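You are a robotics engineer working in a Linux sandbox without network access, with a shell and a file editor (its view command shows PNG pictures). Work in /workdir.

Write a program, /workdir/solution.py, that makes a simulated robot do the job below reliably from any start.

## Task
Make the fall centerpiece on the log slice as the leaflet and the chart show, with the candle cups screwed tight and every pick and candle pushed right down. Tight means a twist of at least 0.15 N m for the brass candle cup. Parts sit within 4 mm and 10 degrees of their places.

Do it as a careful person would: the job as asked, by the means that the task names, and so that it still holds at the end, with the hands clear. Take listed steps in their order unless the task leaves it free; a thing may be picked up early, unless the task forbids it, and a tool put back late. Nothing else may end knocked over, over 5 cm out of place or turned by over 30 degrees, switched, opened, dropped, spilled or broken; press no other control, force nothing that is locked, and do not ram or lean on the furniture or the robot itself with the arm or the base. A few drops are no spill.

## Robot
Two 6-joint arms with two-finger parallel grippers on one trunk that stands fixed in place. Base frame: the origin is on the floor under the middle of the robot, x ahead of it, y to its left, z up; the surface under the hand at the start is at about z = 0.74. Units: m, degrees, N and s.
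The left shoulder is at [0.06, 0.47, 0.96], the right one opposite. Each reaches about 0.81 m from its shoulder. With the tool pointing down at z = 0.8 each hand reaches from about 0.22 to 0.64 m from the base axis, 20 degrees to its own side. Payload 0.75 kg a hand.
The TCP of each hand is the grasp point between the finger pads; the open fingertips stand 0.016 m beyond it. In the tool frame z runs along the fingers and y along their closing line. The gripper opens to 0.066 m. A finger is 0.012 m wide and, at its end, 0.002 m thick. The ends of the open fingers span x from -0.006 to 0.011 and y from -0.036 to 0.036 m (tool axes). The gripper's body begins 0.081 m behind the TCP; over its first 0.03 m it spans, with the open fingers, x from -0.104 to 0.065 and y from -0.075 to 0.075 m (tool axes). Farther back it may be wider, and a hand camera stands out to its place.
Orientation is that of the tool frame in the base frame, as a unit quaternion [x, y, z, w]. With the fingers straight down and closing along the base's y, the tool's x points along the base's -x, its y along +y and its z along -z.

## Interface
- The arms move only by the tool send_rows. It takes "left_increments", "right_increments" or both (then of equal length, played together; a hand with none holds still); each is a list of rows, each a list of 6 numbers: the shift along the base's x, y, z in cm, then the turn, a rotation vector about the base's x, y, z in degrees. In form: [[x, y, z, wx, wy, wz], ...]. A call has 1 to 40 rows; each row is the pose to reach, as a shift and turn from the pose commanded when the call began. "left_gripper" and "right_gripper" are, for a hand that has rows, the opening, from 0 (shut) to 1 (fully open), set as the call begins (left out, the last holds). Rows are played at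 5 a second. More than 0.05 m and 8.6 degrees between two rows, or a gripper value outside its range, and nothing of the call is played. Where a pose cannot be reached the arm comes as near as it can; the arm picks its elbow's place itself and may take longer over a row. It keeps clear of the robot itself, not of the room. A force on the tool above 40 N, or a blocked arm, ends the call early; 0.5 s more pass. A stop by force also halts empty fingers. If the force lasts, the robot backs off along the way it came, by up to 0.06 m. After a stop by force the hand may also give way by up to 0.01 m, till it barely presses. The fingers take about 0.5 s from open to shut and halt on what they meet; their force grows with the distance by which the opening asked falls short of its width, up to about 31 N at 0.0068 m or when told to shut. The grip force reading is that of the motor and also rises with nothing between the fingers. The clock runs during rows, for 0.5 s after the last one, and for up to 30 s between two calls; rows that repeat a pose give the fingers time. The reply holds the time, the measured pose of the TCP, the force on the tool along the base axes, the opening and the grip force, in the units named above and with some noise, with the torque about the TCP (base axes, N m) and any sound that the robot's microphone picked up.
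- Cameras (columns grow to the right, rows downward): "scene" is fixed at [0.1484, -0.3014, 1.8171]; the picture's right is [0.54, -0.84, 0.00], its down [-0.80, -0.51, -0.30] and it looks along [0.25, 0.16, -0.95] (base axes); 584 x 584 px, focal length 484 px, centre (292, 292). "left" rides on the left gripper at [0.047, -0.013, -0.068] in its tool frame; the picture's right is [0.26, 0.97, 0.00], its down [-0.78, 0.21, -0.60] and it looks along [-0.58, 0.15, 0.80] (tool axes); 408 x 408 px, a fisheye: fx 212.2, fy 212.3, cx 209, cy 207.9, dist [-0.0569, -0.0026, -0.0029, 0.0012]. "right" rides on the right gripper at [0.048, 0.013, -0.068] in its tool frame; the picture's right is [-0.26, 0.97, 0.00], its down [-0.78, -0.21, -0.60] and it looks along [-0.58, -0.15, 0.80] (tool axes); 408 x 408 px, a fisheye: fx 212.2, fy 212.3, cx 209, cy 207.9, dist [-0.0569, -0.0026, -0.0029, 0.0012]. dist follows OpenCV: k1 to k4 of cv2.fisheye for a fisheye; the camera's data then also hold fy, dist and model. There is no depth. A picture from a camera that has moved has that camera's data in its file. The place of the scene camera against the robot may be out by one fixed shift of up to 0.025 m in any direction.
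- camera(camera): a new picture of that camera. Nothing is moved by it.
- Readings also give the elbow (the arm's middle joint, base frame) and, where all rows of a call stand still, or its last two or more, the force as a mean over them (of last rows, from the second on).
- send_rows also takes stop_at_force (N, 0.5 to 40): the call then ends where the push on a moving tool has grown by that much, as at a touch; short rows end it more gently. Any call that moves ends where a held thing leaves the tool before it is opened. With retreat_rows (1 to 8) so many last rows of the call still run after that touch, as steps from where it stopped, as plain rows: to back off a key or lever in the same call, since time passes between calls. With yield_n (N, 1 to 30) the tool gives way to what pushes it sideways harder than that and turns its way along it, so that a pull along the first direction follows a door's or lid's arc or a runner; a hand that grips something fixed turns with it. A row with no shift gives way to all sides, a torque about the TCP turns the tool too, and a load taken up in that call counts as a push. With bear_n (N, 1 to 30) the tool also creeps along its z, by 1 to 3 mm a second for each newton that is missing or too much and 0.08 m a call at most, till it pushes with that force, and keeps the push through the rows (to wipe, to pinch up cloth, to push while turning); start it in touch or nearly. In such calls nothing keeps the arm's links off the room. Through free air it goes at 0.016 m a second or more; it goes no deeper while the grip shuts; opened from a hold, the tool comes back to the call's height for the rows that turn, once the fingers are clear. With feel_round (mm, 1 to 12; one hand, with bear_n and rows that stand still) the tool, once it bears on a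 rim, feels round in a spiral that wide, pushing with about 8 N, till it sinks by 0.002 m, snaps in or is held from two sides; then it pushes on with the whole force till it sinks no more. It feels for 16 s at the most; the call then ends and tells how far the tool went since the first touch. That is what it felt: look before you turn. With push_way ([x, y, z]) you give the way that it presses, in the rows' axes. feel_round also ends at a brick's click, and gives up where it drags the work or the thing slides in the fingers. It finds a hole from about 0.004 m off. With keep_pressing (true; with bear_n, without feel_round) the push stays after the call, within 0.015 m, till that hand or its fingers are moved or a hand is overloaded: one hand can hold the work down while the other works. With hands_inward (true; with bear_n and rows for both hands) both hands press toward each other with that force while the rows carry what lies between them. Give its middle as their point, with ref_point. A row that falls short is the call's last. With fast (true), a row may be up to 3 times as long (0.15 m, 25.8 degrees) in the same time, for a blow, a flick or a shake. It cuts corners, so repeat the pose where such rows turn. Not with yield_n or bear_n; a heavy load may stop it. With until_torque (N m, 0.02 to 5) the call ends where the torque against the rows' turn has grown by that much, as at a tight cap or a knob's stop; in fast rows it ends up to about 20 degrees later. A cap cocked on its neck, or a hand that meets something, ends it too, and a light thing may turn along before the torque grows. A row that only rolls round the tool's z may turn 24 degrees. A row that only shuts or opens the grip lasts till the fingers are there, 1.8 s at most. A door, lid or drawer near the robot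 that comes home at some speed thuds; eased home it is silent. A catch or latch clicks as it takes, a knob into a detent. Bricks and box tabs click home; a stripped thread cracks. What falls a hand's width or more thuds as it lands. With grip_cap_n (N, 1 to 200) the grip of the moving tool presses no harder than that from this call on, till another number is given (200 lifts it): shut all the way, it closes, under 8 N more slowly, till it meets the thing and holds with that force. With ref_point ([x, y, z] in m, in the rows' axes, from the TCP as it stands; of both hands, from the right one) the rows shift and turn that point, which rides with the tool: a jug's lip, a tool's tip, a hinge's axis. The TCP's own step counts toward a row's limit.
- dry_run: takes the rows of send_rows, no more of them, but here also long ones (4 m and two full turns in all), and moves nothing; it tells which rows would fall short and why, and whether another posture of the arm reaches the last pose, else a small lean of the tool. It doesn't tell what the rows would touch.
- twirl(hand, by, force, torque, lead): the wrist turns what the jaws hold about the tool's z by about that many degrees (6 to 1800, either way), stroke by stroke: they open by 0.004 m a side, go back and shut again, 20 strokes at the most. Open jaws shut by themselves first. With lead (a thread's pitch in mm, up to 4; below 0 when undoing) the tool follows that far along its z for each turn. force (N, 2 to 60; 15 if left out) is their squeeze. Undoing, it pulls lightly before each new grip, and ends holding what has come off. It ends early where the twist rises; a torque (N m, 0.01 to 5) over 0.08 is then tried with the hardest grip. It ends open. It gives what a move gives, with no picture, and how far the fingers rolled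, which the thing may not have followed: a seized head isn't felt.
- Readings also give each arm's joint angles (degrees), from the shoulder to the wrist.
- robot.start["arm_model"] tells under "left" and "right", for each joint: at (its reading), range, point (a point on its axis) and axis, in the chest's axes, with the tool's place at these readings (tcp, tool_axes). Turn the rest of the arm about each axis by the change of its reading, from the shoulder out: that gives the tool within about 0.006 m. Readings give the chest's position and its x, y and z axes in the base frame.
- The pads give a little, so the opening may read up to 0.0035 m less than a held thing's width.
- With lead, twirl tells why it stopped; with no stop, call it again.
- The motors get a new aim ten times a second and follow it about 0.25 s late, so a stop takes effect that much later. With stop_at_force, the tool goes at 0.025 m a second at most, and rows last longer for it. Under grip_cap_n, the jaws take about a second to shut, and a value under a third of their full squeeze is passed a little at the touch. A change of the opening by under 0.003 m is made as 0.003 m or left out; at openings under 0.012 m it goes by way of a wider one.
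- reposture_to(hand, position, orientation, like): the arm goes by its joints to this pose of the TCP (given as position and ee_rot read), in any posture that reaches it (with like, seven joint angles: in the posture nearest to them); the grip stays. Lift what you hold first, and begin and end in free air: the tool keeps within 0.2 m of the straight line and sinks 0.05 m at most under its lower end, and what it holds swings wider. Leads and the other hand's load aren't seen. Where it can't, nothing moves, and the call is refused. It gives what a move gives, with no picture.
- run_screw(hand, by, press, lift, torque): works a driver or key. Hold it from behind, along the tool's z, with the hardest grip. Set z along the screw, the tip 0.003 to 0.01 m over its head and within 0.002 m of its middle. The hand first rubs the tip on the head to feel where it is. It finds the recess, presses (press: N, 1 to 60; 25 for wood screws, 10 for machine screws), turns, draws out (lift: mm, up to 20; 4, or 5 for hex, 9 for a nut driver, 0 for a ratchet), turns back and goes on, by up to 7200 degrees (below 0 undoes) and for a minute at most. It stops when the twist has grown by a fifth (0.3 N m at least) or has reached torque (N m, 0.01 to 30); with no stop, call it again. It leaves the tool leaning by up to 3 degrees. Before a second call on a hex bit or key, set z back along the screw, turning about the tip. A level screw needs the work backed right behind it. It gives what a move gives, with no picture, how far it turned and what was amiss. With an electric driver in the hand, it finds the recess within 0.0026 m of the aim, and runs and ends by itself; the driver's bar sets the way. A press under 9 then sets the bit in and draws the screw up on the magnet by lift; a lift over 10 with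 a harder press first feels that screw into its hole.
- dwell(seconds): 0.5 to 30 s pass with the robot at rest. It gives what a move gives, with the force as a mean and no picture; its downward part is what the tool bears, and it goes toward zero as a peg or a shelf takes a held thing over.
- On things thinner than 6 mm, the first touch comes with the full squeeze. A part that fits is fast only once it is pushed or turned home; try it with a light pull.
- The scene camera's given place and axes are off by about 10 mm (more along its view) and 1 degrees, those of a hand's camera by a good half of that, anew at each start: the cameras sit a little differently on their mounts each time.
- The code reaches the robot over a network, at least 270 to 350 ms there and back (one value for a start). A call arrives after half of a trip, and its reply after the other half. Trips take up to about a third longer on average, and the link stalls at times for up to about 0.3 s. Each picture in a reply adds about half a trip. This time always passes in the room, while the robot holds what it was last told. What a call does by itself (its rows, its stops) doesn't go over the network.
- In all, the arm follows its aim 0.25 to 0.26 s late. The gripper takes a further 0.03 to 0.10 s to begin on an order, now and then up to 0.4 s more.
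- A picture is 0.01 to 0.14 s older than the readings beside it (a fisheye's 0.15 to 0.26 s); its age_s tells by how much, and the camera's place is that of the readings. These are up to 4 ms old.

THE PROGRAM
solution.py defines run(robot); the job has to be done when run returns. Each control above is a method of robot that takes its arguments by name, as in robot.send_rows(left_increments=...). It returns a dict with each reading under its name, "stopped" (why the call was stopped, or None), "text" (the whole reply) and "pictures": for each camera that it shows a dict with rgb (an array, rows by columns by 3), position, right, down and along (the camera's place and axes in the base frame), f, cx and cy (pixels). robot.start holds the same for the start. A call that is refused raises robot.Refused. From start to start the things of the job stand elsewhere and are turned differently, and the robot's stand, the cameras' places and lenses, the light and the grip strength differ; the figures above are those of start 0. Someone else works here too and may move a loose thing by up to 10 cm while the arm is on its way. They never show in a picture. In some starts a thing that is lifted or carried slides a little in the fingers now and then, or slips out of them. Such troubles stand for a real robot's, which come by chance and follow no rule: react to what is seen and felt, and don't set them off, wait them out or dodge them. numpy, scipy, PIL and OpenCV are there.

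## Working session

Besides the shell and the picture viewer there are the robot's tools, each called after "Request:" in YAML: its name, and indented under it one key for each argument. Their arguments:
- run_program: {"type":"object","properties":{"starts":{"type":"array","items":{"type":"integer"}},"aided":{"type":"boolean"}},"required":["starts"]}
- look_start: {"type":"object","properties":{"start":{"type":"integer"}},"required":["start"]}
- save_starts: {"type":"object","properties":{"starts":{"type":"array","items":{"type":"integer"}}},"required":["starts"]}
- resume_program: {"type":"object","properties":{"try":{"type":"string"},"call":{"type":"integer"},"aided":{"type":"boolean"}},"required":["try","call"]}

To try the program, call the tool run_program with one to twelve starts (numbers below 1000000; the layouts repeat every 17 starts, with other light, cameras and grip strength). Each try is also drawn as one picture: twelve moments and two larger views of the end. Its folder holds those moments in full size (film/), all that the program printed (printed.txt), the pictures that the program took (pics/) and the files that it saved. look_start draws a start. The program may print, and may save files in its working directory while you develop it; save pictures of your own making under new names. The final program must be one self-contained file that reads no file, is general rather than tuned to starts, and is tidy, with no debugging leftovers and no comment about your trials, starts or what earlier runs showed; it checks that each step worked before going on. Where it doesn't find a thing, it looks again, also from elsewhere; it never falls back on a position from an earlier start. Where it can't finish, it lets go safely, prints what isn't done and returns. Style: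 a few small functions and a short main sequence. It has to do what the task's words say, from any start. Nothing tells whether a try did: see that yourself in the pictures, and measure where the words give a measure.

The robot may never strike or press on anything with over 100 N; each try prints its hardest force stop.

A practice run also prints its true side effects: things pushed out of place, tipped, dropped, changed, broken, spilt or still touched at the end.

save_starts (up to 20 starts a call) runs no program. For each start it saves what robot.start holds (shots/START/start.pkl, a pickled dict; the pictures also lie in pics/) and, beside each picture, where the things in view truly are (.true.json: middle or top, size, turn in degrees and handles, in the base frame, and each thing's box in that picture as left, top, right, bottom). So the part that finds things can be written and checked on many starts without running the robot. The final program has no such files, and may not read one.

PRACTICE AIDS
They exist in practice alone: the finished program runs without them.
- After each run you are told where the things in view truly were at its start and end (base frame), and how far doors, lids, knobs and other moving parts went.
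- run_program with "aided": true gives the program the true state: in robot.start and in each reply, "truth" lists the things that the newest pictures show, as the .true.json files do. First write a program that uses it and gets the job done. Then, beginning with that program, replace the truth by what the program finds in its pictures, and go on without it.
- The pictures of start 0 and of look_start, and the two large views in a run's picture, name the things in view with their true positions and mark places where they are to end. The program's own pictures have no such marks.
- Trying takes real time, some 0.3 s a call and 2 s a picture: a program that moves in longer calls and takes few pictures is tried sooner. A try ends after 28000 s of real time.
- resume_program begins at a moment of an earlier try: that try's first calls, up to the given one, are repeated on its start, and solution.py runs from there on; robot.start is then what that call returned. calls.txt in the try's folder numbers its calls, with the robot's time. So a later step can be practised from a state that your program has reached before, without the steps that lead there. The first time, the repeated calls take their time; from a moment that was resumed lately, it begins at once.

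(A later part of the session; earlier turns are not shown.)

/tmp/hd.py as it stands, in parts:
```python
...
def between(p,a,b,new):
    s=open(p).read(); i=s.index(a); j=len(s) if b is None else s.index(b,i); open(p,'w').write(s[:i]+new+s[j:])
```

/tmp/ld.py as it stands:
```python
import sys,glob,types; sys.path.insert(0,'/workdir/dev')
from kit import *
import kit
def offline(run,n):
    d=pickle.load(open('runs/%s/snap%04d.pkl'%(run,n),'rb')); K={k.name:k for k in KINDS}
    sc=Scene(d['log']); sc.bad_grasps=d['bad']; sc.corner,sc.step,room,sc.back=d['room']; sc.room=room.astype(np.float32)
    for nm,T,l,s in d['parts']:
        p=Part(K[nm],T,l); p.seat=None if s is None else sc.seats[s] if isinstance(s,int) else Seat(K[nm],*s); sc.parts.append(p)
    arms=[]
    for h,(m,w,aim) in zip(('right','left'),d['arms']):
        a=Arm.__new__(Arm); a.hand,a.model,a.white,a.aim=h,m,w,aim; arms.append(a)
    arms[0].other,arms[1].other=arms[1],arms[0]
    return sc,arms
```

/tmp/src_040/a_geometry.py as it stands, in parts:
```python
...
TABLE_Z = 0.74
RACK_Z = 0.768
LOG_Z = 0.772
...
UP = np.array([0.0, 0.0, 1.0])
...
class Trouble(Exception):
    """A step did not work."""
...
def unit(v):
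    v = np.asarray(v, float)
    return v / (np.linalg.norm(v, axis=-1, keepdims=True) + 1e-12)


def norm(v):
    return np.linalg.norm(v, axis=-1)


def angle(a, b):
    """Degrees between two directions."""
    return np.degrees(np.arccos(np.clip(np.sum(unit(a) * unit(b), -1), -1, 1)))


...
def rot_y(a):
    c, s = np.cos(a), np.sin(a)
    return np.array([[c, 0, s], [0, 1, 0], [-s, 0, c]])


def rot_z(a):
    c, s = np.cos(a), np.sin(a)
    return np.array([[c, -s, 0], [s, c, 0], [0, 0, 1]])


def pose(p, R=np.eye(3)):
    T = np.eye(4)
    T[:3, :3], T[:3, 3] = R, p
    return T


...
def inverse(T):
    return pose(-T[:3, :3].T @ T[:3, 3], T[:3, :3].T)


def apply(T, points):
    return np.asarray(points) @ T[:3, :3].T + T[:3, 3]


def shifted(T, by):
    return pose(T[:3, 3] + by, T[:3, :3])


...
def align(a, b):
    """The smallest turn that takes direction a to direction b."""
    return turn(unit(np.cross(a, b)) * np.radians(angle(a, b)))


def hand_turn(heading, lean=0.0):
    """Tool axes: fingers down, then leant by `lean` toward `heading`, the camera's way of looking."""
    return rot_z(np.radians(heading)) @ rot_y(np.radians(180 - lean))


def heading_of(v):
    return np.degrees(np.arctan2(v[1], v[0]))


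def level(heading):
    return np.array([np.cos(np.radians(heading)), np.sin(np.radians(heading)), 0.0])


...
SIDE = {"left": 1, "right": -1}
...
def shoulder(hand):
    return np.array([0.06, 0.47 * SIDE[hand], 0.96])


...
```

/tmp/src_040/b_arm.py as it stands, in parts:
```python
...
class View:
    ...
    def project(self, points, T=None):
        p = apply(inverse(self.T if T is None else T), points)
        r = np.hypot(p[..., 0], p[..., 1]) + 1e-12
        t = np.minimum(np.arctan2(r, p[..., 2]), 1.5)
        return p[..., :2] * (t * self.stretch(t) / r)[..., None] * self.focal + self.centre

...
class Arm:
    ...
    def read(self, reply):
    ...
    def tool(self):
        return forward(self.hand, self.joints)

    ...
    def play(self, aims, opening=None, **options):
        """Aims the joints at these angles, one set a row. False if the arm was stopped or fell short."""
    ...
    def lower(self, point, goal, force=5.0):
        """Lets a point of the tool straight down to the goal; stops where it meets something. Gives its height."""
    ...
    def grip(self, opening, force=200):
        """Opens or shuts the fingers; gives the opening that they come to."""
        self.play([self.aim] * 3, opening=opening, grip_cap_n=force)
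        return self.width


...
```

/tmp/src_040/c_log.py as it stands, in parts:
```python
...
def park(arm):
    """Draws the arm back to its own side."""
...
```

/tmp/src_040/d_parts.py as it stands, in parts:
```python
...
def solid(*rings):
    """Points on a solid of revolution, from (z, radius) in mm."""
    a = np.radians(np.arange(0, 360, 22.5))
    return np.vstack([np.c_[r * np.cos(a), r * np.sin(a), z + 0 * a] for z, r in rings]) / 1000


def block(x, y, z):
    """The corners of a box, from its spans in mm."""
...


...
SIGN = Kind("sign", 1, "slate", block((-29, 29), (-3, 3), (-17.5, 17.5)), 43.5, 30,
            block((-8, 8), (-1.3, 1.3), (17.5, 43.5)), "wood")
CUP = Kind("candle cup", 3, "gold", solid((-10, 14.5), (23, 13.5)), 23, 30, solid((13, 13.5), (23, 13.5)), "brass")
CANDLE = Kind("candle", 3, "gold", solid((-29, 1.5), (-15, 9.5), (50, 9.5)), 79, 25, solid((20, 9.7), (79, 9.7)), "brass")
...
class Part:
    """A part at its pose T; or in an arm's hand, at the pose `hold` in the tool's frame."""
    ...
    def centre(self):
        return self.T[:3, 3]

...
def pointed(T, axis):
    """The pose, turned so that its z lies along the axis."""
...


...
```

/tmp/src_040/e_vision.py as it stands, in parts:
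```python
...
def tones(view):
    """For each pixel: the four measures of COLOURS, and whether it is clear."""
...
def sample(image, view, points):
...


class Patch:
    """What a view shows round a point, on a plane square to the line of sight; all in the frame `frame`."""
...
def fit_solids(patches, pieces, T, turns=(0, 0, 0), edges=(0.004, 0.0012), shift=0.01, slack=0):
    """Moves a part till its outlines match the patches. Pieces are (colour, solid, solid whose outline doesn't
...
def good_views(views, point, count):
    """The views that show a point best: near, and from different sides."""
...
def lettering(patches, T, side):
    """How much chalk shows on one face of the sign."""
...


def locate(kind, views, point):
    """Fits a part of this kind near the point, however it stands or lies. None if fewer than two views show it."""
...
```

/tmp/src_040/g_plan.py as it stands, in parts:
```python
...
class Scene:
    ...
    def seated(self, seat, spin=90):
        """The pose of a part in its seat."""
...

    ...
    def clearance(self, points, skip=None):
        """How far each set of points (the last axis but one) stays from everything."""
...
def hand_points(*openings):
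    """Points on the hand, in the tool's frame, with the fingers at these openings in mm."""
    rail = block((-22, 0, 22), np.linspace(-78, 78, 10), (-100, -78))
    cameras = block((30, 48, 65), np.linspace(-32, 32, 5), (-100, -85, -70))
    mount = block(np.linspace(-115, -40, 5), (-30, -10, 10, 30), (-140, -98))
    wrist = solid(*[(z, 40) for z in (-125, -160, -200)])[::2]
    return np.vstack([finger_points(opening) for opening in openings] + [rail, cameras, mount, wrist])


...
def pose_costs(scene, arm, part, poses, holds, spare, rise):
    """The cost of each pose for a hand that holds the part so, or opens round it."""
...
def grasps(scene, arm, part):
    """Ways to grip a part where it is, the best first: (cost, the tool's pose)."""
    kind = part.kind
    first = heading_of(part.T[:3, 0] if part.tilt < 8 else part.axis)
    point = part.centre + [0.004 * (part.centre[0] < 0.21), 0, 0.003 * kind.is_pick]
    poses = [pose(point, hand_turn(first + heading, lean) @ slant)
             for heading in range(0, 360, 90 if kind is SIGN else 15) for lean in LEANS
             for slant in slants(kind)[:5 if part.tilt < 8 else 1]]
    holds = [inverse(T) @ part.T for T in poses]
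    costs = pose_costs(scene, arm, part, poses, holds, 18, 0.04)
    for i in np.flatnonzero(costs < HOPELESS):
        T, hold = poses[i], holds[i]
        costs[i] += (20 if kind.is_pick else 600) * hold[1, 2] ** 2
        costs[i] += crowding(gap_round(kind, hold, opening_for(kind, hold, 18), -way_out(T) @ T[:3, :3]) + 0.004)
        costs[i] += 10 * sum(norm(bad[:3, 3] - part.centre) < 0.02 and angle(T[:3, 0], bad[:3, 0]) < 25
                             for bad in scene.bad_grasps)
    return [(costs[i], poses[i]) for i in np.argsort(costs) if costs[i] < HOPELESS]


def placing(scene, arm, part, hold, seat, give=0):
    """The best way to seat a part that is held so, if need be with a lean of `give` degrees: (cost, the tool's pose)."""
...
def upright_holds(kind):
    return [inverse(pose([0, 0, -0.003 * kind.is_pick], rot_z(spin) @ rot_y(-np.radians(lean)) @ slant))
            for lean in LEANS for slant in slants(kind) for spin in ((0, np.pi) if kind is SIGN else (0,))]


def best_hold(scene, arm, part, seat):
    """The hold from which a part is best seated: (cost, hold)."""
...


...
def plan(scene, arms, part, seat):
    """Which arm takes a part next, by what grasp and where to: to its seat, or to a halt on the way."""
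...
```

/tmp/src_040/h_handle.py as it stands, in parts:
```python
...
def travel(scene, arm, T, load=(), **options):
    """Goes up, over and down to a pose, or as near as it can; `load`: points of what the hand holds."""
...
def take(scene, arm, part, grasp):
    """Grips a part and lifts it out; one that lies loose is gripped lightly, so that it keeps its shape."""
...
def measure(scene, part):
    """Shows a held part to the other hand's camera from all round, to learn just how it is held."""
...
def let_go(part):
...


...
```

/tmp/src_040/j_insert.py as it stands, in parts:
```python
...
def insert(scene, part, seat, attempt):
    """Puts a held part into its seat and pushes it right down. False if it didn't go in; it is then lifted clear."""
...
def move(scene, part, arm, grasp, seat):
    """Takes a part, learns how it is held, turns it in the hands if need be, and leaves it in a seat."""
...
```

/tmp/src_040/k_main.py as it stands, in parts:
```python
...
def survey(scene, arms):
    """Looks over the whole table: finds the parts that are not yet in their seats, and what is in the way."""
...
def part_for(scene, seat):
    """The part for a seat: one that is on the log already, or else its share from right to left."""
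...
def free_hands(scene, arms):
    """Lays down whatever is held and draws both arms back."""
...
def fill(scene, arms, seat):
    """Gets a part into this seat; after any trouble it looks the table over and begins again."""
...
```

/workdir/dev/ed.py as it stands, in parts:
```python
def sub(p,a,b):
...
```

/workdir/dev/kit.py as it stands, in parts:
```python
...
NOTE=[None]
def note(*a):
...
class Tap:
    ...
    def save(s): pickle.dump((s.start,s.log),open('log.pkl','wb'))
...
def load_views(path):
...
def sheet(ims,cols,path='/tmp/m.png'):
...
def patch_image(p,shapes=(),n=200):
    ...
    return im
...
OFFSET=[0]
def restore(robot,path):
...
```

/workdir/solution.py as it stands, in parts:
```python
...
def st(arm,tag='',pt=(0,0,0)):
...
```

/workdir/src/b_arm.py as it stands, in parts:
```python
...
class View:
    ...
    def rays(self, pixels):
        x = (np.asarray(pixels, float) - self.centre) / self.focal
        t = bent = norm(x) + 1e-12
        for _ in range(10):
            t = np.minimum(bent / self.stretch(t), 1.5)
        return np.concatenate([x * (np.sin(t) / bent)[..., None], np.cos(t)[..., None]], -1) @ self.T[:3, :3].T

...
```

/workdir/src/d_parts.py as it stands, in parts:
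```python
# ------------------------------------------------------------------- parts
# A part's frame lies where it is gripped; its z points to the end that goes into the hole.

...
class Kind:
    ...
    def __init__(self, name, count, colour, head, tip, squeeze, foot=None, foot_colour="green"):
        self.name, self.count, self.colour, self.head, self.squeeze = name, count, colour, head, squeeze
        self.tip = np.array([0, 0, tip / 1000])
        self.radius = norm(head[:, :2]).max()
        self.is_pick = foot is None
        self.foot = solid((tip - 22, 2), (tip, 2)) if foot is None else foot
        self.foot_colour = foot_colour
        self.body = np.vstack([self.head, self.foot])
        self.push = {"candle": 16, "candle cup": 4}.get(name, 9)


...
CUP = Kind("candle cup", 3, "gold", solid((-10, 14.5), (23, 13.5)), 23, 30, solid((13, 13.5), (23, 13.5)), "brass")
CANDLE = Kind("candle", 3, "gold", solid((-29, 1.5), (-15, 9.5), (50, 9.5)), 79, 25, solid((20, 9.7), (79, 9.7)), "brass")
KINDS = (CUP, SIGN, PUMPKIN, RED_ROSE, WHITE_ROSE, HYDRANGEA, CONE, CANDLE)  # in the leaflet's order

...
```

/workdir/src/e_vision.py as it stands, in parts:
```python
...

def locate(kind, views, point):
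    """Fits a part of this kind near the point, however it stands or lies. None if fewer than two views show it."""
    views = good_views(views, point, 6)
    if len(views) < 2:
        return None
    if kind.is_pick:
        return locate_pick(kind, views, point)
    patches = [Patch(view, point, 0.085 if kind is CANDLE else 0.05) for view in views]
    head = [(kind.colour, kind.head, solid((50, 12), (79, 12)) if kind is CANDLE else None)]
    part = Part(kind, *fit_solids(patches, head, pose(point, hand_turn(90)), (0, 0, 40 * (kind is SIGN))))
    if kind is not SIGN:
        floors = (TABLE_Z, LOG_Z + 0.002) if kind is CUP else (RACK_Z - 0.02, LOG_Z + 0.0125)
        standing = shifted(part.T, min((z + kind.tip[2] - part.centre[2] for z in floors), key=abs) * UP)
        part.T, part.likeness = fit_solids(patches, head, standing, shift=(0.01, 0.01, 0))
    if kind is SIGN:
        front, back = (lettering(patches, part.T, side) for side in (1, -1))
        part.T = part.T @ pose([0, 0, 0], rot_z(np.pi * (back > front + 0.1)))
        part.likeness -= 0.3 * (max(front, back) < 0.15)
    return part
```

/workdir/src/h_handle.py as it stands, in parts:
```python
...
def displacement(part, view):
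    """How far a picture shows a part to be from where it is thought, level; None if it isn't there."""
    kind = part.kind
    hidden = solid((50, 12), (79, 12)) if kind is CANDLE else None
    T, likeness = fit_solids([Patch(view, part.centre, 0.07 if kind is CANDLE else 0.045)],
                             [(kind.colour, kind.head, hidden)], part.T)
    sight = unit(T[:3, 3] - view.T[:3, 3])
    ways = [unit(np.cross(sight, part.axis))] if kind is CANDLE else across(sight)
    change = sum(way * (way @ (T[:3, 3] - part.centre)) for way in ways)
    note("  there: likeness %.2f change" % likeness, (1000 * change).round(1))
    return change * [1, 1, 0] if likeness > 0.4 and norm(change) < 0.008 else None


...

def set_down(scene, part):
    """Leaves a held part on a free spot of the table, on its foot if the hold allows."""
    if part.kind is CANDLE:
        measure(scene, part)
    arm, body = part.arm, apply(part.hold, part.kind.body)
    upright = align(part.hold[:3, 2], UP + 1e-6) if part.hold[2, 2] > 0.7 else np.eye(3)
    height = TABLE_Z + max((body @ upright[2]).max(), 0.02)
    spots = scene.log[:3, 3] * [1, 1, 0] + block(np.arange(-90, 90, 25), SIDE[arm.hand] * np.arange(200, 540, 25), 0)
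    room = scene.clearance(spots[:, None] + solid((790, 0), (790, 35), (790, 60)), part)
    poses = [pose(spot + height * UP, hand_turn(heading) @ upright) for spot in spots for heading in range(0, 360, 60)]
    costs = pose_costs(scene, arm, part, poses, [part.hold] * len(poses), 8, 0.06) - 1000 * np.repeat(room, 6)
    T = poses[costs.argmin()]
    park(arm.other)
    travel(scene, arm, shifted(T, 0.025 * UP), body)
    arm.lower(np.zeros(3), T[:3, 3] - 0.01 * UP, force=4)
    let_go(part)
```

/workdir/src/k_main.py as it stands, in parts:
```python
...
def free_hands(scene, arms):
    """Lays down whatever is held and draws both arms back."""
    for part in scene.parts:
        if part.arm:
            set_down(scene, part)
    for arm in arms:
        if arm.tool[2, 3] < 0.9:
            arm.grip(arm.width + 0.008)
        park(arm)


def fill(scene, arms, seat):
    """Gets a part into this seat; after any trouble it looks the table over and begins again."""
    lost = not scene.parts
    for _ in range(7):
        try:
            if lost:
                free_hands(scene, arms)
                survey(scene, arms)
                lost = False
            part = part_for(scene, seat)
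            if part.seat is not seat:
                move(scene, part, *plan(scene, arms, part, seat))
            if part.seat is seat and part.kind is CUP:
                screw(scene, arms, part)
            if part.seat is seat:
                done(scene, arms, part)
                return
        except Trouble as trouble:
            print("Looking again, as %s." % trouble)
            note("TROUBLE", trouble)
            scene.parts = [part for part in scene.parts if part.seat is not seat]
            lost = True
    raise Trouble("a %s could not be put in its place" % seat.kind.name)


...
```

```bash
cd /workdir; cat > /tmp/lc2.py <<'E'
exec(open('/tmp/ld.py').read())
kit.NOTE[0]=open('/dev/null','w')
def thread(views,T,z):
    facing=[v for v in views if np.sign(z)*unit(v.T[:3,3]-T[:3,3])@T[:3,2]>0.35]
    out=[]
    for v in facing:
        a,b=(sample(tones(v)[0],v,apply(T,solid((z,r))))[:,2].min() for r in (1.2,7.5))
        out.append(1-a/b)
    return np.round(out,2)
def trial(vs,p,tag):
    views=good_views(vs,p,6); part=locate(CUP,vs,p)
    patches=[Patch(v,p,0.05) for v in views]; head=[(CUP.colour,CUP.head,None)]
    mid=apply(part.T,[0,0,0.0065])
    ly=[fit_solids(patches,head,pointed(pose(mid,hand_turn(90)),level(h))@pose([0,0,-0.0065]),(25,25,0)) for h in (0,45,90,135)]
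    T,l=max(ly,key=lambda a:a[1])
    print(tag,'stand %.2f'%part.likeness,'lying',['%.2f/%d'%(l,angle(T[:3,2],-UP)) for T,l in ly],'top',thread(good_views(vs,p,10),part.T,-10), *((thread(good_views(vs,p,12),T,-10),thread(good_views(vs,p,12),T,23),T[:3,3]) if l>part.likeness else ()))
if __name__=='__main__':
  trial(load_views(glob.glob('runs/039_start130/views*.pkl')[-1]),np.array([0.275,0.074,0.758]),'LY')
  for r in sorted(glob.glob('runs/040_*'))[:10]:
    f=sorted(glob.glob(r+'/views*.pkl'))[0]; sc,arms=offline(r[5:],int(f[-8:-4])); vs=load_views(f)
    for p in sc.parts:
        if p.kind is CUP: trial(vs,p.centre,r[-3:])
E
time python3 /tmp/lc2.py; grep -n -B3 'TROUBLE' runs/040_start146/notes.txt | cut -c1-200
```

```text
LY stand 0.70 lying ['0.90/87', '0.90/87', '0.89/84', '0.68/78'] top [-1.27 -0.49 -1.5  -1.41 -0.99 -0.47 -1.02 -0.16] [-0.9] [0.29] [0.2712 0.0685 0.7536]
122 stand 0.88 lying ['0.70/89', '0.68/89', '0.71/86', '0.70/91'] top [-0.29 -1.41 -0.21 -0.36 -2.32 -0.95 -0.07 -0.14]
122 stand 0.84 lying ['0.67/85', '0.68/82', '0.66/87', '0.67/82'] top [-2.16 -0.24 -0.74 -3.3  -0.15 -0.51 -0.58 -0.28  0.11  0.22]
122 stand 0.81 lying ['0.64/89', '0.63/95', '0.68/89', '0.69/86'] top [-0.62 -1.54 -0.33 -0.67 -0.3  -0.21  0.3 ]
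125 stand 0.80 lying ['0.61/93', '0.61/90', '0.68/94', '0.67/86'] top [-0.18 -1.59 -0.23 -0.41  0.16]
125 stand 0.80 lying ['0.65/92', '0.68/87', '0.67/84', '0.64/88'] top [-0.57 -0.19 -2.79 -0.48  0.23]
125 stand 0.78 lying ['0.62/93', '0.61/86', '0.65/85', '0.64/88'] top [-1.17 -0.32 -2.64 -1.32 -0.12  0.05]
126 stand 0.79 lying ['0.62/93', '0.63/99', '0.66/97', '0.63/101'] top [-0.26 -0.31 -1.87 -1.02 -0.55 -0.24 -0.31]
126 stand 0.78 lying ['0.64/89', '0.62/98', '0.64/94', '0.63/92'] top [-0.64 -0.5  -2.02 -1.27 -0.49 -0.25 -0.35]
126 stand 0.80 lying ['0.63/97', '0.65/99', '0.66/92', '0.63/85'] top [-0.15 -1.2  -0.51 -1.15 -0.15 -0.97  0.31  0.38]
127 stand 0.83 lying ['0.66/95', '0.64/93', '0.68/87', '0.64/86'] top [-0.13 -0.71 -1.05 -1.28 -0.04 -0.4  -0.62]
127 stand 0.80 lying ['0.68/104', '0.65/84', '0.69/78', '0.68/75'] top [-0.8  -0.57 -0.18 -1.07 -0.78 -0.18]
127 stand 0.79 lying ['0.64/100', '0.62/97', '0.67/88', '0.66/85'] top [-0.64 -0.37 -0.78 -0.22 -0.7  -0.32 -0.64 -1.79]
128 stand 0.87 lying ['0.69/88', '0.66/86', '0.70/89', '0.67/95'] top [-1.07 -1.68 -0.27 -1.27 -0.39]
128 stand 0.84 lying ['0.66/93', '0.67/99', '0.69/94', '0.68/92'] top [-0.33 -1.85 -0.65 -0.8  -0.49]
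128 stand 0.81 lying ['0.66/102', '0.65/96', '0.65/83', '0.66/80'] top [-1.59 -0.49 -1.28 -0.22 -0.24 -1.01 -0.24  0.16]
131 stand 0.83 lying ['0.68/91', '0.66/90', '0.67/97', '0.65/93'] top [-0.71 -1.25 -0.72 -1.27 -0.31]
131 stand 0.84 lying ['0.67/97', '0.67/88', '0.71/85', '0.69/77'] top [-0.77 -0.45 -0.55 -0.42 -1.29 -0.3  -0.09 -0.47 -0.22]
131 stand 0.79 lying ['0.64/95', '0.64/100', '0.66/98', '0.65/96'] top [-0.38 -1.45 -0.49 -0.79 -0.32 -0.57]
132 stand 0.83 lying ['0.65/95', '0.64/89', '0.67/91', '0.65/89'] top [-1.69 -0.09 -0.78 -0.13 -0.97 -0.17 -0.2  -1.12 -1.46]
132 stand 0.83 lying ['0.64/93', '0.65/81', '0.69/77', '0.67/81'] top [-1.09 -1.67 -0.94 -1.1  -0.19 -0.25 -0.81 -0.78]
132 stand 0.78 lying ['0.68/104', '0.63/82', '0.70/69', '0.71/70'] top [-0.97 -0.29 -0.34 -0.85 -0.19 -0.24 -0.68]
133 stand 0.86 lying ['0.66/94', '0.69/89', '0.70/81', '0.69/77'] top [-0.17 -0.58 -2.58 -0.75 -0.28]
133 stand 0.82 lying ['0.64/96', '0.62/89', '0.68/96', '0.66/87'] top [-0.99 -0.69 -0.68 -1.41 -0.18 -0.49 -0.75 -0.3 ]
133 stand 0.80 lying ['0.63/95', '0.63/97', '0.67/96', '0.65/98'] top [-0.71 -1.25 -0.26 -0.52 -0.63 -0.42 -0.7   0.08]
134 stand 0.82 lying ['0.65/89', '0.64/88', '0.67/88', '0.64/88'] top [-0.8  -0.5  -0.7  -0.99 -0.39 -0.8  -0.16]
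134 stand 0.83 lying ['0.65/86', '0.72/72', '0.69/78', '0.66/80'] top [-0.18 -1.12 -2.42 -1.36 -0.16  0.08]
134 stand 0.77 lying ['0.61/79', '0.64/96', '0.69/105', '0.65/104'] top [-0.14 -2.21 -0.51 -0.31  0.3 ]
146 stand 0.84 lying ['0.66/102', '0.69/100', '0.69/95', '0.67/90'] top [-2.44 -0.45 -1.76 -0.14 -0.64 -0.14 -0.55 -1.06]
146 stand 0.81 lying ['0.65/99', '0.66/79', '0.68/78', '0.67/78'] top [-1.   -0.59 -0.42 -1.41 -1.01 -0.51]
146 stand 0.84 lying ['0.66/92', '0.64/92', '0.70/94', '0.67/96'] top [-1.17 -0.24 -0.45 -1.42 -0.41]
128-plan sign left  [inf  9.]
129-  there: likeness 0.59 change [-2.   1.4  0.2]
130-  met p [624.6 213.2 804.7] tilt 25.2 F [-3.6  0.6  8.2] Tq [0.47, -0.03, 0.05] w 0.0237 0.0 
131:TROUBLE the fingers met something beside the sign
real	0m12.817s
user	0m12.721s
sys	0m0.244s
```

```bash
cd /workdir; python3 - <<'E'
import pickle
for run,zs in (('040_start146',None),('036_start121',None)):
    s,lg=pickle.load(open('runs/%s/log.pkl'%run,'rb'))
    notes=open('runs/%s/notes.txt'%run).read().split('\n')
    i=[k for k,l in enumerate(notes) if 'met p' in l][0]
    n=[int(l.split()[1]) for l in notes[:i] if l.startswith('SNAP')][-1]
    print(run,notes[i][:120])
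    for k in range(n,n+16):
        nm,a,r=lg[k]
        if nm=='send_rows' and 'left_increments' in a: print(k+1,len(a['left_increments']),r['left_position'],r['left_force'],r['left_ft_torque'],r['left_joint angles'],r['stopped'])
E
grep -a survey runs/040_start146/notes.txt | sed -n 2p | tr ' ' '\n' | grep -a -e sig -e '^can:' | tr '\n' ' '
```

```text
040_start146   met p [624.6 213.2 804.7] tilt 25.2 F [-3.6  0.6  8.2] Tq [0.47, -0.03, 0.05] w 0.0237 0.0 
660 22 [0.6147, 0.2251, 0.893] [-5.4, 1.0, 0.0] [0.01, 0.02, -0.01] [16.2, 56.7, 0.0, 33.3, 24.0, 84.9, 98.2] None
661 5 [0.6141, 0.2239, 0.8678] [1.2, -0.2, 1.9] [0.0, 0.05, 0.01] [16.2, 57.3, 0.0, 37.0, 24.5, 81.2, 96.5] None
663 4 [0.6231, 0.2218, 0.8355] [-5.6, 0.7, 0.6] [0.0, 0.04, 0.0] [16.2, 62.3, 0.0, 33.3, 24.4, 79.6, 95.7] None
664 7 [0.6222, 0.2217, 0.8048] [-5.4, 2.7, 5.2] [0.36, -0.06, 0.02] [16.2, 63.7, 0.0, 36.6, 25.0, 75.4, 93.4] None
665 3 [0.6226, 0.2216, 0.8047] [-4.6, 1.8, 6.5] [0.47, -0.03, 0.05] [16.2, 63.7, 0.0, 36.6, 25.1, 75.2, 93.3] None
666 3 [0.6226, 0.2217, 0.8047] [-2.6, 0.4, 7.4] [0.52, -0.01, 0.05] [16.2, 63.7, 0.0, 36.6, 25.1, 75.2, 93.3] None
667 3 [0.6221, 0.2221, 0.8045] [-3.6, 0.6, 8.2] [0.47, -0.03, 0.05] [16.1, 63.7, 0.0, 36.6, 25.0, 75.3, 93.2] None
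668 3 [0.622, 0.2224, 0.8046] [-5.1, 1.7, 7.3] [0.48, -0.13, 0.06] [16.1, 63.7, 0.0, 36.5, 25.0, 75.5, 93.2] None
669 10 [0.5947, 0.2353, 0.9636] [0.6, 0.9, -0.5] [-0.01, -0.04, 0.01] [15.8, 48.8, 0.0, 34.9, 23.9, 91.4, 100.2] None
670 22 [0.2939, 0.474, 1.0525] [1.5, -1.3, 0.6] [-0.04, -0.04, 0.03] [-1.0, -23.2, 0.0, 114.5, 0.0, 89.5, -6.4] None
036_start121   met p [474.6 170.4 805.8] tilt 25.4 F [-3.3  1.3  8.2] Tq [0.57, 0.05, 0.05] w 0.0236 0.0 
855 24 [0.4721, 0.1696, 0.8899] [-4.1, 1.7, -0.4] [0.04, -0.01, -0.03] [28.3, 27.5, 0.0, 87.4, 25.1, 54.9, 105.0] None
856 5 [0.4724, 0.1681, 0.8676] [0.2, 0.0, 2.2] [0.04, 0.01, -0.03] [28.3, 29.3, 0.0, 89.2, 27.0, 51.1, 102.2] None
858 5 [0.468, 0.1717, 0.8258] [-0.8, 1.3, 0.7] [-0.04, 0.02, 0.08] [28.1, 32.9, 0.0, 92.0, 29.5, 46.2, 98.5] None
859 6 [0.4745, 0.1695, 0.8046] [-3.3, 1.3, 8.2] [0.57, 0.05, 0.05] [28.0, 36.0, 0.0, 91.4, 31.1, 43.3, 96.3] None
860 3 [0.4755, 0.169, 0.8048] [0.5, -0.2, 3.0] [0.27, 0.05, 0.02] [28.0, 35.9, 0.0, 91.4, 31.3, 43.1, 96.3] None
861 10 [0.4764, 0.169, 0.9641] [-0.6, 0.2, -1.5] [-0.05, -0.07, -0.01] [27.9, 23.4, 0.0, 79.2, 23.0, 66.0, 110.4] None
862 23 [0.3022, 0.4719, 1.0523] [2.6, -0.5, 0.6] [-0.03, -0.01, 0.04] [0.4, -23.0, 0.0, 114.5, -1.0, 87.2, -0.6] None
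can:94(615,-377,827)t0 can:93(626,283,827)t0 can:92(624,139,827)t0 sig:84(626,210,793)t0 
```

```bash
cd /workdir; python3 - <<'E'
import json,glob
seen=set()
for f in glob.glob('shots/*/*.true.json')+glob.glob('shots/*/pics/*.true.json'):
    d=json.load(open(f))
    for t in (d if isinstance(d,list) else d.get('things',[])):
        if t['name'] not in seen and ('candle' in t['name'] or 'sign' in t['name']): seen.add(t['name']); print({k:v for k,v in t.items() if k!='box'})
E
cat > /tmp/q.py <<'E'
exec(open('/tmp/ld.py').read())
for run,n in (('040_start146',659),):
    n=max(int(f[-8:-4]) for f in glob.glob('runs/%s/snap*'%run) if int(f[-8:-4])<=n)
    sc,arms=offline(run,n); p=[p for p in sc.parts if p.kind is SIGN][0]
    for c,T in grasps(sc,arms[1],p)[:5]:
        print(round(c,1),T[:3,2],T[:3,0],[ (1000*apply(inverse(T),apply(q.T,[0,0,-0.029]))).round() for q in sc.parts if q.kind is CANDLE and q.centre[1]>0])
vs=load_views(sorted(glob.glob('runs/040_start146/views*.pkl'))[0])
ims=[]
for q in [q for q in sc.parts if q.kind is CANDLE][:2]:
    ws=[v for v in vs if norm(v.project(q.centre)-v.centre)<170 and tones(v)[1][tuple(v.project(q.centre).astype(int)[::-1])]]
    ws=sorted(ws,key=lambda v:-angle(q.centre-v.T[:3,3],-UP)+100*norm(q.centre-v.T[:3,3]))[:3]
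    for v in ws:
        P=Patch(v,q.centre,0.06,count=100); ims.append(patch_image(P,[apply(q.T,CANDLE.head)],380))
sheet(ims,3)
E
python3 /tmp/q.py
```

```text
{'name': 'little chalk sign', 'centre': [0.521, 0.22, 0.782], 'size': [0.058, 0.006, 0.067], 'yaw': -90.0, 'tilt': 2, 'foot_top_z': [0.748, 0.815]}
{'name': 'yellow taper candle', 'centre': [0.522, -0.37, 0.807], 'size': [0.021, 0.021, 0.119], 'yaw': -90.0, 'tilt': 0, 'foot_top_z': [0.748, 0.867]}
6.5 [-0.0086 -0.4225 -0.9063] [-0.0184 -0.9061  0.4226] [array([-38.,   2., -87.]), array([ 92.,   1., -26.])]
7.2 [ 0.3583 -0.0073 -0.9336] [-0.9334  0.019  -0.3584] [array([-21.,  71., -59.]), array([-21., -72., -59.])]
7.5 [ 0.2588 -0.0053 -0.9659] [ 0.9657 -0.0197  0.2588] [array([ 15., -71., -61.]), array([ 15.,  72., -61.])]
8.4 [ 0.2419 -0.0049 -0.9703] [-0.9701  0.0197 -0.2419] [array([-14.,  71., -61.]), array([-14., -72., -61.])]
10.0 [ 0.4225 -0.0086 -0.9063] [ 0.9061 -0.0184  0.4226] [array([ 25., -71., -58.]), array([ 25.,  72., -57.])]
```

View /tmp/m.png

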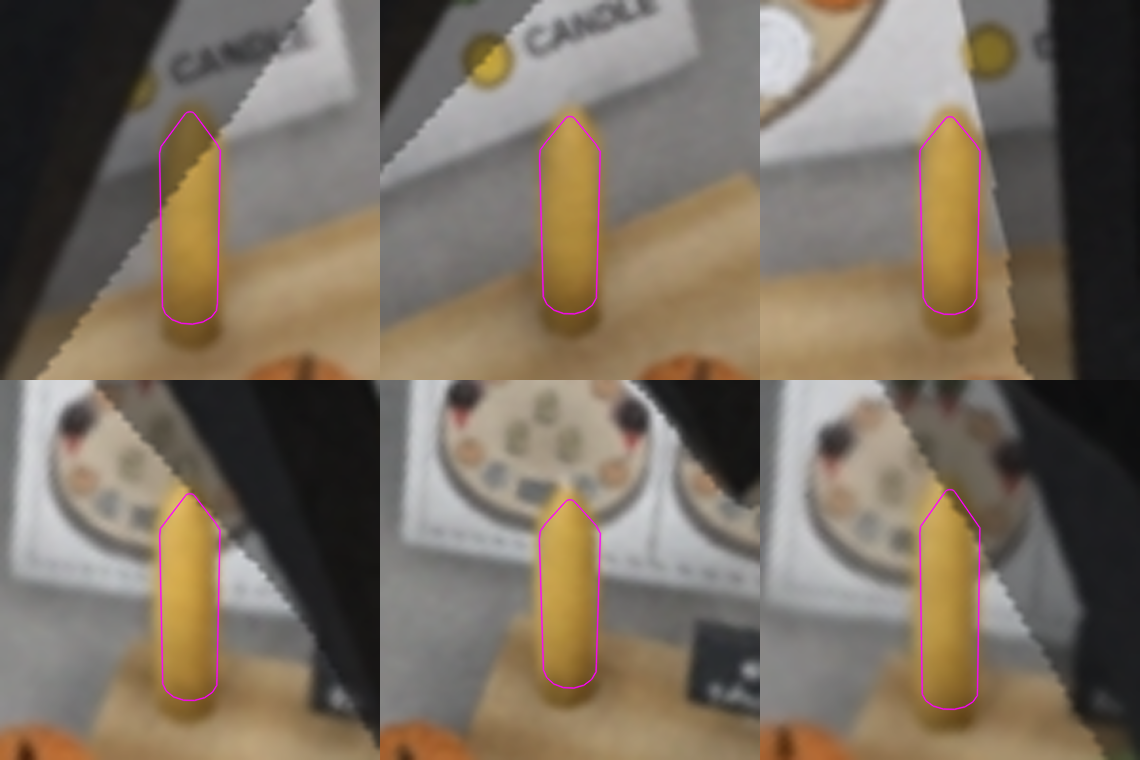

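```bash
cd /workdir; R1="036_start119 036_start120 036_start121 040_start122 036_start123 036_start124 040_start125 040_start126 040_start127"; R2="040_start128 036_start129 036_start130 040_start131 040_start132 040_start133 040_start134 036_start118 040_start146"; echo "$R1" > /tmp/R1; echo "$R2" > /tmp/R2
(OMP_NUM_THREADS=1 python3 /tmp/s5.py $R1 > /tmp/p1a.txt 2>&1 & OMP_NUM_THREADS=1 python3 /tmp/s5.py $R2 > /tmp/p2a.txt 2>&1; wait); cat /tmp/p1a.txt /tmp/p2a.txt | cut -c1-330
```

```text
Still running in the background as job /tmp/bash_jobs.1000/4ac756721ca7 (pid 10970).
```

```bash
cd /workdir; cat /tmp/p1a.txt /tmp/p2a.txt | cut -c1-300; cat dev/hd.py
```

```text
119: n19 roseL g8 L21 p99/1 s-28, ngeaLh g0 L0 p0, ndleL g3 L32 p6, cpu 73
120: n19 signL g6 L25 p2, pkinL g4 L32 p7, roseR g32 L0 p99/0, roseL g10 L37 p5, ngeaLh g0 L7 p1, ngeaR g6 L33 p12 s8, coneR g5 L7 p99/0 s-14, ndleL g7 L42 p9, cpu 57
121: n19 cupR g7 L21 p2, pkinR g4 L15 p99/0 s-14, roseR g3 L0 p52/0 s-13, roseL g7 L21 p99/0 s-28, cpu 102
122: n19 roseL g6 L27 p19/0 s-14, cpu 60
123: n19 signL g8 L25 p99/3, pkinL g52 L15 p99/9 s62, roseR g11 L0 p99/0 s43, roseL g2 L0 p99/3, ngeaLh g2 L21 p2, ngeaR g2 L17 p2 s-9, ndleLh g4 L32 p5, ndleL g3 L32 p5, cpu 55
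124: n19 roseL g39 L25 p99/0 s-28, cpu 64
125: n19 roseR g12 L14 p99/0 s43, cpu 66
126: n19 pkinR g0 L7 p94/0, ngeaR g2 L27 p5, cpu 49
127: n19 cupR g6 L21 p2, pkinR g0 L0 p99/0, pkinL g5 L32 p5, roseR g3 L7 p99/0 s-14, roseL g13 L7 p99/2 s43, ngeaLh g0 L7 p0, ngeaR g3 L26 p5 s-9, ndleL g7 L42 p8, cpu 58
128: n19 roseR g12 L0 p99/0 s51, roseL g1 L0 p99/1, ngeaR g4 L32 p4, ngeaL g7 L42 p15, coneR g0 L0 p99/0, ndleL g3 L32 p5, cpu 47
129: n19 signL g6 L25 p2, pkinL g6 L32 p7, roseR g6 L0 p99/0 s-29, ngeaLh g0 L7 p1, ngeaR g6 L28 p9 s8, coneR g11 L7 p99/0 s-35, ndleL g7 L42 p10, cpu 51
130: n19 pkinR g6 L0 p99/0 s28, roseR g2 L0 p99/0, roseL g1 L7 p99/0, cpu 87
131: n19 pkinL g5 L32 p5, roseR g16 L7 p99/0 s-52, roseL g10 L0 p99/2 s41, ngeaLh g0 L7 p0, ngeaR g13 L38 p83/20 s-7, ndleL g5 L37 p6, cpu 48
132: n19 signL g3 L25 p99/8, pkinR g8 L33 p4 s8, roseR g1 L0 p82/0, roseL g3 L0 p90/4 s14, ngeaLh g2 L23 p2 s9, coneL g2 L23 p2 s9, ndleR g13 L50 p11, ndleL g7 L42 p8, cpu 72
133: n19 pkinL g5 L28 p4 s-8, roseR g1 L7 p84/0 s12, roseL g0 L0 p99/1, ngeaLh g0 L0 p0, ngeaR g4 L28 p6 s8, ndleL g5 L37 p6, cpu 50
134: n19 pkinL g6 L14 p99/0 s29, roseR g3 L0 p99/0 s14, roseL g7 L37 p6, ngeaL g5 L37 p7, cpu 81
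118: n19 pkinL g7 L37 p4, roseL g7 L0 p99/1 s29, ngeaLh g0 L0 p0, ngeaR g3 L28 p7 s8, ndleL g5 L37 p6, cpu 44
146: n19 signL g6 L25 p2, pkinL g4 L33 p7 s8, roseR g6 L0 p99/0 s29, ngeaLh g0 L7 p1, ngeaR g6 L28 p9 s8, coneR g12 L0 p99/0 s36, ndleL g7 L42 p10, cpu 53
import sys; sys.path.insert(0,'/workdir/dev')
from ed import sub
A,B,C,D,V,F,G,H,I,J,K=['/workdir/src/'+n for n in 'a_geometry.py b_arm.py c_log.py d_parts.py e_vision.py f_survey.py g_plan.py h_handle.py i_regrip.py j_insert.py k_main.py'.split()]
def between(p,a,b,new):
    s=open(p).read(); i=s.index(a); j=len(s) if b is None else s.index(b,i); open(p,'w').write(s[:i]+new+s[j:])
```

```bash
cd /workdir; cat > /tmp/e1.py <<'E'
exec(open('/workdir/dev/hd.py').read())
sub(D,'solid((-29, 1.5), (-15, 9.5), (50, 9.5))','solid((-40, 1), (-15, 9.5), (50, 9.5))')
sub(G,'''    mount = block(np.linspace(-115, -40, 5), (-30, -10, 10, 30), (-140, -98))
''','''    mount = block(np.linspace(-115, -40, 5), (-30, -10, 10, 30), (-140, -98))
    bracket = block(-38, (-30, -10, 10, 30), -83)
''')
sub(G,'[rail, cameras, mount, wrist]','[rail, cameras, mount, bracket, wrist]')
E
python3 /tmp/e1.py
(OMP_NUM_THREADS=1 python3 /tmp/s5.py $(cat /tmp/R1) > /tmp/p1b.txt 2>&1 & OMP_NUM_THREADS=1 python3 /tmp/s5.py $(cat /tmp/R2) > /tmp/p2b.txt 2>&1; wait) & sleep 20; echo started
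```

```text
started
```

```bash
cd /workdir; cat > /tmp/e2.py <<'E'
exec(open('/workdir/dev/hd.py').read())
between(V,'def locate(kind, views, point):',None,'''def locate_sign(kind, views, point):
    patches = [Patch(view, point, 0.05) for view in views]
    T, likeness = fit_solids(patches, [(kind.colour, kind.head, None)], pose(point, hand_turn(90)), (0, 0, 40))
    front, back = (lettering(patches, T, side) for side in (1, -1))
    return Part(kind, T @ pose([0, 0, 0], rot_z(np.pi * (back > front + 0.1))), likeness - 0.3 * (max(front, back) < 0.15))


def fit_standing(kind, patches, point, floors, hidden=None):
    """Fits a part that stands upright on one of these floors; gives its pose and the likeness."""
    head = [(kind.colour, kind.head, hidden)]
    T, _ = fit_solids(patches, head, pose(point, hand_turn(90)))
    rise = min((z + kind.tip[2] - T[2, 3] for z in floors), key=abs)
    return fit_solids(patches, head, shifted(T, rise * UP), shift=(0.01, 0.01, 0))


def locate_candle(kind, views, point):
    patches = [Patch(view, point, 0.085) for view in views]
    return Part(kind, *fit_standing(kind, patches, point, (RACK_Z - 0.02, RACK_Z, LOG_Z + 0.0125), CANDLE_END))


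def thread_shown(views, T, z):
    """How clearly the end of a cup at z mm shows the dark spot of its thread; next to 0 if no view faces it."""
    middle, face = (apply(T, solid((z, radius))) for radius in (1.2, 7.5))
    darkest = [[sample(tones(view)[0], view, points)[:, 2].min() for points in (middle, face)]
               for view in views if np.sign(z) * unit(view.T[:3, 3] - T[:3, 3]) @ T[:3, 2] > 0.35]
    return np.median([1 - spot / brass for spot, brass in darkest] or 0.1)


def locate_cup(kind, views, point):
    patches, middle = [Patch(view, point, 0.05) for view in views], kind.head.mean(0)
    T, likeness = fit_standing(kind, patches, point, (TABLE_Z, LOG_Z + 0.002))
    lying = [fit_solids(patches, [(kind.colour, kind.head, None)],
                        pointed(T @ pose(middle), level(heading)) @ pose(-middle), (25, 25, 0)) for heading in (0, 60, 120)]
    T, likeness = max([(T, likeness)] + [(T, likeness - 0.05) for T, likeness in lying], key=lambda fit: fit[1])
    flipped = thread_shown(views, T, -10) > thread_shown(views, T, 23)
    return Part(kind, T @ pose(2 * middle, rot_y(np.pi)) if flipped else T, likeness)


def locate(kind, views, point):
    """Fits a part of this kind near the point. None if fewer than two views show it."""
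    views = good_views(views, point, 6)
    fit = {SIGN: locate_sign, CANDLE: locate_candle, CUP: locate_cup}.get(kind, locate_pick)
    return fit(kind, views, point) if len(views) > 1 else None
''')
sub(D,'KINDS = (CUP','CANDLE_END = solid((50, 12), (79, 12))  # hidden where it stands in a hole\nKINDS = (CUP')
sub(H,'''    hidden = solid((50, 12), (79, 12)) if kind is CANDLE else None
''','''    hidden = CANDLE_END if kind is CANDLE else None
''')
sub(G,'''    point = part.centre + [0.004 * (part.centre[0] < 0.21), 0, 0.003 * kind.is_pick]
''','''    point = part.centre + [0.004 * (part.centre[0] < 0.21), 0, 0.003 * kind.is_pick]
    point[2] = max(point[2], apply(part.T, kind.body)[:, 2].min() + 0.019)
''')
between(H,'def set_down(scene, part):',None,'''def take_fallen(scene, arms, cup):
    """Takes up a cup that lies or stands on its head, aslant if it can, so that it can be set down more upright."""
    options = [(cost + 30 * np.sum(T[:3, 2] @ cup.axis < [-0.85, 0.55]), arm, T)
               for arm in arms for cost, T in grasps(scene, arm, cup)]
    if not options:
        raise Trouble("a fallen candle cup is out of reach")
    _, arm, grasp = min(options, key=lambda option: option[0])
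    note("fallen", arm.hand, _, cup.tilt, grasp[:3, 2] @ cup.axis)
    take(scene, arm, cup, grasp)


def set_down(scene, part):
    """Leaves a held part on a free spot of the table, on its foot if the hold allows.
    If not, a cup is laid so that the next grip can stand it up."""
    if part.kind is CANDLE:
        measure(scene, part)
    arm, axis, body = part.arm, part.hold[:3, 2], apply(part.hold, part.kind.body)
    laid = part.kind is CUP and -0.86 < axis[2] < 0.54
    down = unit(UP - axis[2] * axis) if laid else axis if axis[2] > 0.54 else UP
    height = TABLE_Z + max((body @ down).max(), 0.02)
    spots = scene.log[:3, 3] * [1, 1, 0] + block(np.arange(-90, 90, 25), SIDE[arm.hand] * np.arange(200, 540, 25), 0)
    room = scene.clearance(spots[:, None] + solid((790, 0), (790, 35), (790, 60)), part)
    poses = [pose(spot + height * UP, hand_turn(heading) @ align(down, UP + 1e-6))
             for spot in spots for heading in range(0, 360, 45)]
    following = [pose(T[:3, 3], hand_turn(heading_of(T[:3, :3] @ axis), 42)) for T in poses]
    costs = sum(pose_costs(scene, arm, part, option, [part.hold] * len(poses), 8, 0.06)
                for option in (poses, following)[:1 + laid])
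    T = poses[np.argmin(costs - 1000 * np.repeat(room, 8))]
    note("set down", laid, np.min(costs), costs[np.argmin(costs - 1000 * np.repeat(room, 8))], T[:3, 3], T[:3, 2])
    park(arm.other)
    travel(scene, arm, shifted(T, 0.025 * UP), body)
    arm.lower(np.zeros(3), T[:3, 3] - 0.01 * UP, force=4)
    st(arm, "  down")
    let_go(part)
''')
sub(K,'''        if part.arm:
            set_down(scene, part)
''','''        if part.arm and part.arm.width > 0.0007:
            set_down(scene, part)
        part.arm = None
''')
sub(K,'''    for _ in range(7):
        try:
            if lost''','''    for _ in range(10):
        try:
            if lost''')
sub(K,'''            if part.seat is not seat:
                move(''','''            if part.kind is CUP and part.tilt > 50:
                take_fallen(scene, arms, part)
                raise Trouble("a candle cup has to be stood up")
            if part.seat is not seat:
                move(''')
E
python3 /tmp/e2.py; cat /tmp/p1b.txt /tmp/p2b.txt | cut -c1-300
```

```text
128: n19 roseR g12 L0 p99/0 s51, roseL g1 L0 p99/1, ngeaR g4 L32 p4, ngeaL g7 L42 p15, coneR g0 L0 p99/0, ndleL g3 L32 p5, cpu 47
```

```bash
cd /workdir; cat > solution.py <<'E'
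import sys,os; sys.path.insert(0,'/workdir/dev')
from kit import *
import kit,traceback
FLIP=pose(2*CUP.head.mean(0),rot_y(np.pi))
def cups(robot): return [(t['centre'],t['tilt']) for t in robot.truth or [] if 'cup' in t['name']]
def run(robot):
    robot=Tap(robot); s=os.getcwd().split('start')[-1]
    sc,arms=restore(robot,sorted(glob.glob('/workdir/runs/040_start%s/snap*.pkl'%s))[0]); OFFSET[0]=0
    for a in arms: a.aim=a.at_rest
    rng=np.random.default_rng(int(s))
    parts=[p for p in sc.parts if p.kind is CUP]; rng.shuffle(parts)
    try:
      free_hands(sc,arms)
      for part in parts[:2]:
        try:
            arm=min(arms,key=lambda a:norm(part.centre-shoulder(a.hand)))
            take(sc,arm,part,grasps(sc,arm,part)[0][1])
            t=rng.uniform(0.2,1); goal=np.r_[0.36,0,1.0]*t+(1-t)*np.r_[part.centre[:2],0.9]
            T=pose(goal,hand_turn(-90*SIDE[arm.hand],55*t)); park(arm.other)
            travel(sc,arm,T,apply(part.hold,part.kind.body)); arm.grip(0.066); part.arm=None
            arm.play([arm.aim]*5); note('dropped',goal.round(2))
        except Trouble as e: note('TROUBLE',e)
      cup=parts[2]
      for k in range(2):
        try:
            cup.T=cup.T@FLIP; take_fallen(sc,arms,cup); arm=cup.arm; hold=cup.hold
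            keep_=let_go
            def lg(part): note('left at',part.arm.tool@part.hold); part.T=part.arm.tool@part.hold; keep_(part)
            kit.let_go=lg; free_hands(sc,arms); kit.let_go=keep_
            at=cup.centre; survey(sc,arms); free_hands(sc,arms)
            cup=min((p for p in sc.parts if p.kind is CUP),key=lambda p:norm(p.centre-at)); note('found axis',cup.axis)
        except Trouble as e: note('TROUBLE',e); kit.let_go=keep_
      note('=== RECOVERY'); survey(sc,arms)
      for seat in sc.seats[:3]: fill(sc,arms,seat)
      print('cups done'); free_hands(sc,arms); robot.camera(camera='scene')
    except Exception: print(traceback.format_exc()[-600:])
    robot.save()
E
sleep 480; cat /tmp/p1b.txt /tmp/p2b.txt | cut -c1-300
```

```text
119: n19 roseL g8 L21 p99/1 s-28, ngeaLh g0 L0 p0, ndleL g3 L32 p6, cpu 74
120: n19 signL g13 L21 p6, pkinL g4 L32 p7, roseR g32 L0 p99/0, roseL g10 L37 p5, ngeaLh g0 L7 p1, ngeaR g6 L33 p12 s8, coneR g5 L7 p99/0 s-14, ndleL g7 L42 p9, cpu 60
121: n19 cupR g7 L21 p2, signL g0 L7 p99/1, pkinR g4 L15 p99/0 s-14, roseR g3 L0 p52/0 s-13, roseL g7 L21 p99/0 s-28, cpu 105
122: n19 roseL g6 L27 p19/0 s-14, cpu 50
123: n19 signL g16 L21 p99/3, pkinL g52 L15 p99/9 s62, roseR g11 L0 p99/0 s43, roseL g2 L0 p99/3, roseL g1 L12 p2 s-9, ngeaLh g2 L21 p2, ngeaR g2 L17 p2 s-9, ndleLh g3 L32 p5, ndleL g3 L32 p5, cpu 41
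124: n19 roseL g39 L25 p99/0 s-28, cpu 49
125: n19 roseR g12 L14 p99/0 s43, cpu 51
126: n19 pkinR g0 L7 p94/0, ngeaR g2 L27 p5, cpu 38
128: n19 roseR g12 L0 p99/0 s51, roseL g1 L0 p99/1, ngeaR g4 L32 p4, ngeaL g7 L42 p15, coneR g0 L0 p99/0, ndleL g3 L32 p5, cpu 47
129: n19 signL g8 L21 p99/2, pkinL g6 L32 p7, roseR g6 L0 p99/0 s-29, ngeaLh g0 L7 p1, ngeaR g6 L28 p9 s8, coneR g11 L7 p99/0 s-35, ndleL g7 L42 p10, cpu 53
130: n19 pkinR g6 L0 p99/0 s28, roseR g2 L0 p99/0, roseL g1 L7 p99/0, cpu 90
131: n19 signL g8 L21 p2, pkinL g5 L32 p5, roseR g16 L7 p99/0 s-52, roseL g10 L0 p99/2 s41, ngeaLh g0 L7 p0, ngeaR g13 L38 p83/20 s-7, ndleL g5 L37 p6, cpu 49
132: n19 signL g6 L15 p99/8, pkinR g8 L33 p4 s8, roseR g1 L0 p82/0, roseL g3 L0 p90/4 s14, ngeaLh g2 L23 p2 s9, coneL g2 L23 p2 s9, ndleR g13 L50 p11, ndleL g7 L42 p8, cpu 57
133: n19 pkinL g5 L28 p4 s-8, roseR g1 L7 p84/0 s12, roseL g0 L0 p99/1, ngeaLh g0 L0 p0, ngeaR g4 L28 p6 s8, ndleL g5 L37 p6, cpu 39
134: n19 pkinL g6 L14 p99/0 s29, roseR g3 L0 p99/0 s14, roseL g7 L37 p6, ngeaL g5 L36 p7 s8, cpu 62
118: n19 pkinL g7 L37 p4, roseL g7 L0 p99/1 s29, ngeaLh g0 L0 p0, ngeaR g3 L28 p7 s8, ndleL g5 L37 p6, cpu 34
146: n19 signL g8 L15 p99/2, pkinL g4 L33 p7 s8, roseR g6 L0 p99/0 s29, ngeaLh g0 L7 p1, ngeaR g6 L28 p9 s8, coneR g12 L0 p99/0 s36, ndleL g7 L42 p10, cpu 40
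```

```bash
cd /workdir; cat > /tmp/e3.py <<'E'
exec(open('/workdir/dev/hd.py').read())
sub(D,'''        self.push = {''','''        self.grip_above = {"sign": 0.011}.get(name, 0.003 * self.is_pick)
        self.push = {''')
sub(G,'0, 0.003 * kind.is_pick]\n','0, kind.grip_above]\n')
sub(G,'pose([0, 0, -0.003 * kind.is_pick], rot_z','pose([0, 0, -kind.grip_above], rot_z')
sub(D,"# A part's frame lies where it is gripped; its z","# A part's frame lies about where it is gripped; its z")
E
python3 /tmp/e3.py; cat > /tmp/q.py <<'E'
exec(open('/tmp/ld.py').read())
kit.NOTE[0]=open('/dev/null','w')
for run in (open('/tmp/R1').read()+open('/tmp/R2').read()).split():
    n=int(sorted(glob.glob('runs/%s/views*.pkl'%run))[0][-8:-4]); sc,arms=offline(run,n)
    for seat in sc.seats[:3]:
        p=part_for(sc,seat); p.T,p.seat=sc.seated(seat),seat
    seat=sc.seats[3]; part=part_for(sc,seat); arm,g,goal=plan(sc,arms,part,seat); hold=inverse(g)@part.T
    c=placing(sc,arm,part,hold,goal)[0]; l=best_hold(sc,arm,part,goal)[0]; gc=[c_ for c_,T in grasps(sc,arm,part) if np.allclose(T,g)][0]
    print(run[-3:],arm.hand[0],'g%d L%d p%d/%d'%(gc,angle(g[:3,2],-UP),min(c,99),l),end=' | ')
E
python3 /tmp/q.py
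```

```text
119 l g1 L15 p1/1 | 120 l g10 L25 p5/2 | 121 l g0 L7 p99/1 | 122 l g0 L7 p0/0 | 123 l g8 L25 p99/3 | 124 l g0 L7 p0/0 | 125 l g0 L7 p0/0 | 126 l g0 L7 p0/0 | 127 l g1 L15 p3/2 | 128 l g4 L7 p0/0 | 129 l g10 L27 p6/2 | 130 l g0 L7 p0/0 | 131 l g5 L15 p1/0 | 132 l g3 L15 p99/8 | 133 l g4 L15 p1/1 | 134 l g0 L7 p0/0 | 118 l g1 L15 p1/1 | 146 l g10 L25 p6/2 | 
```

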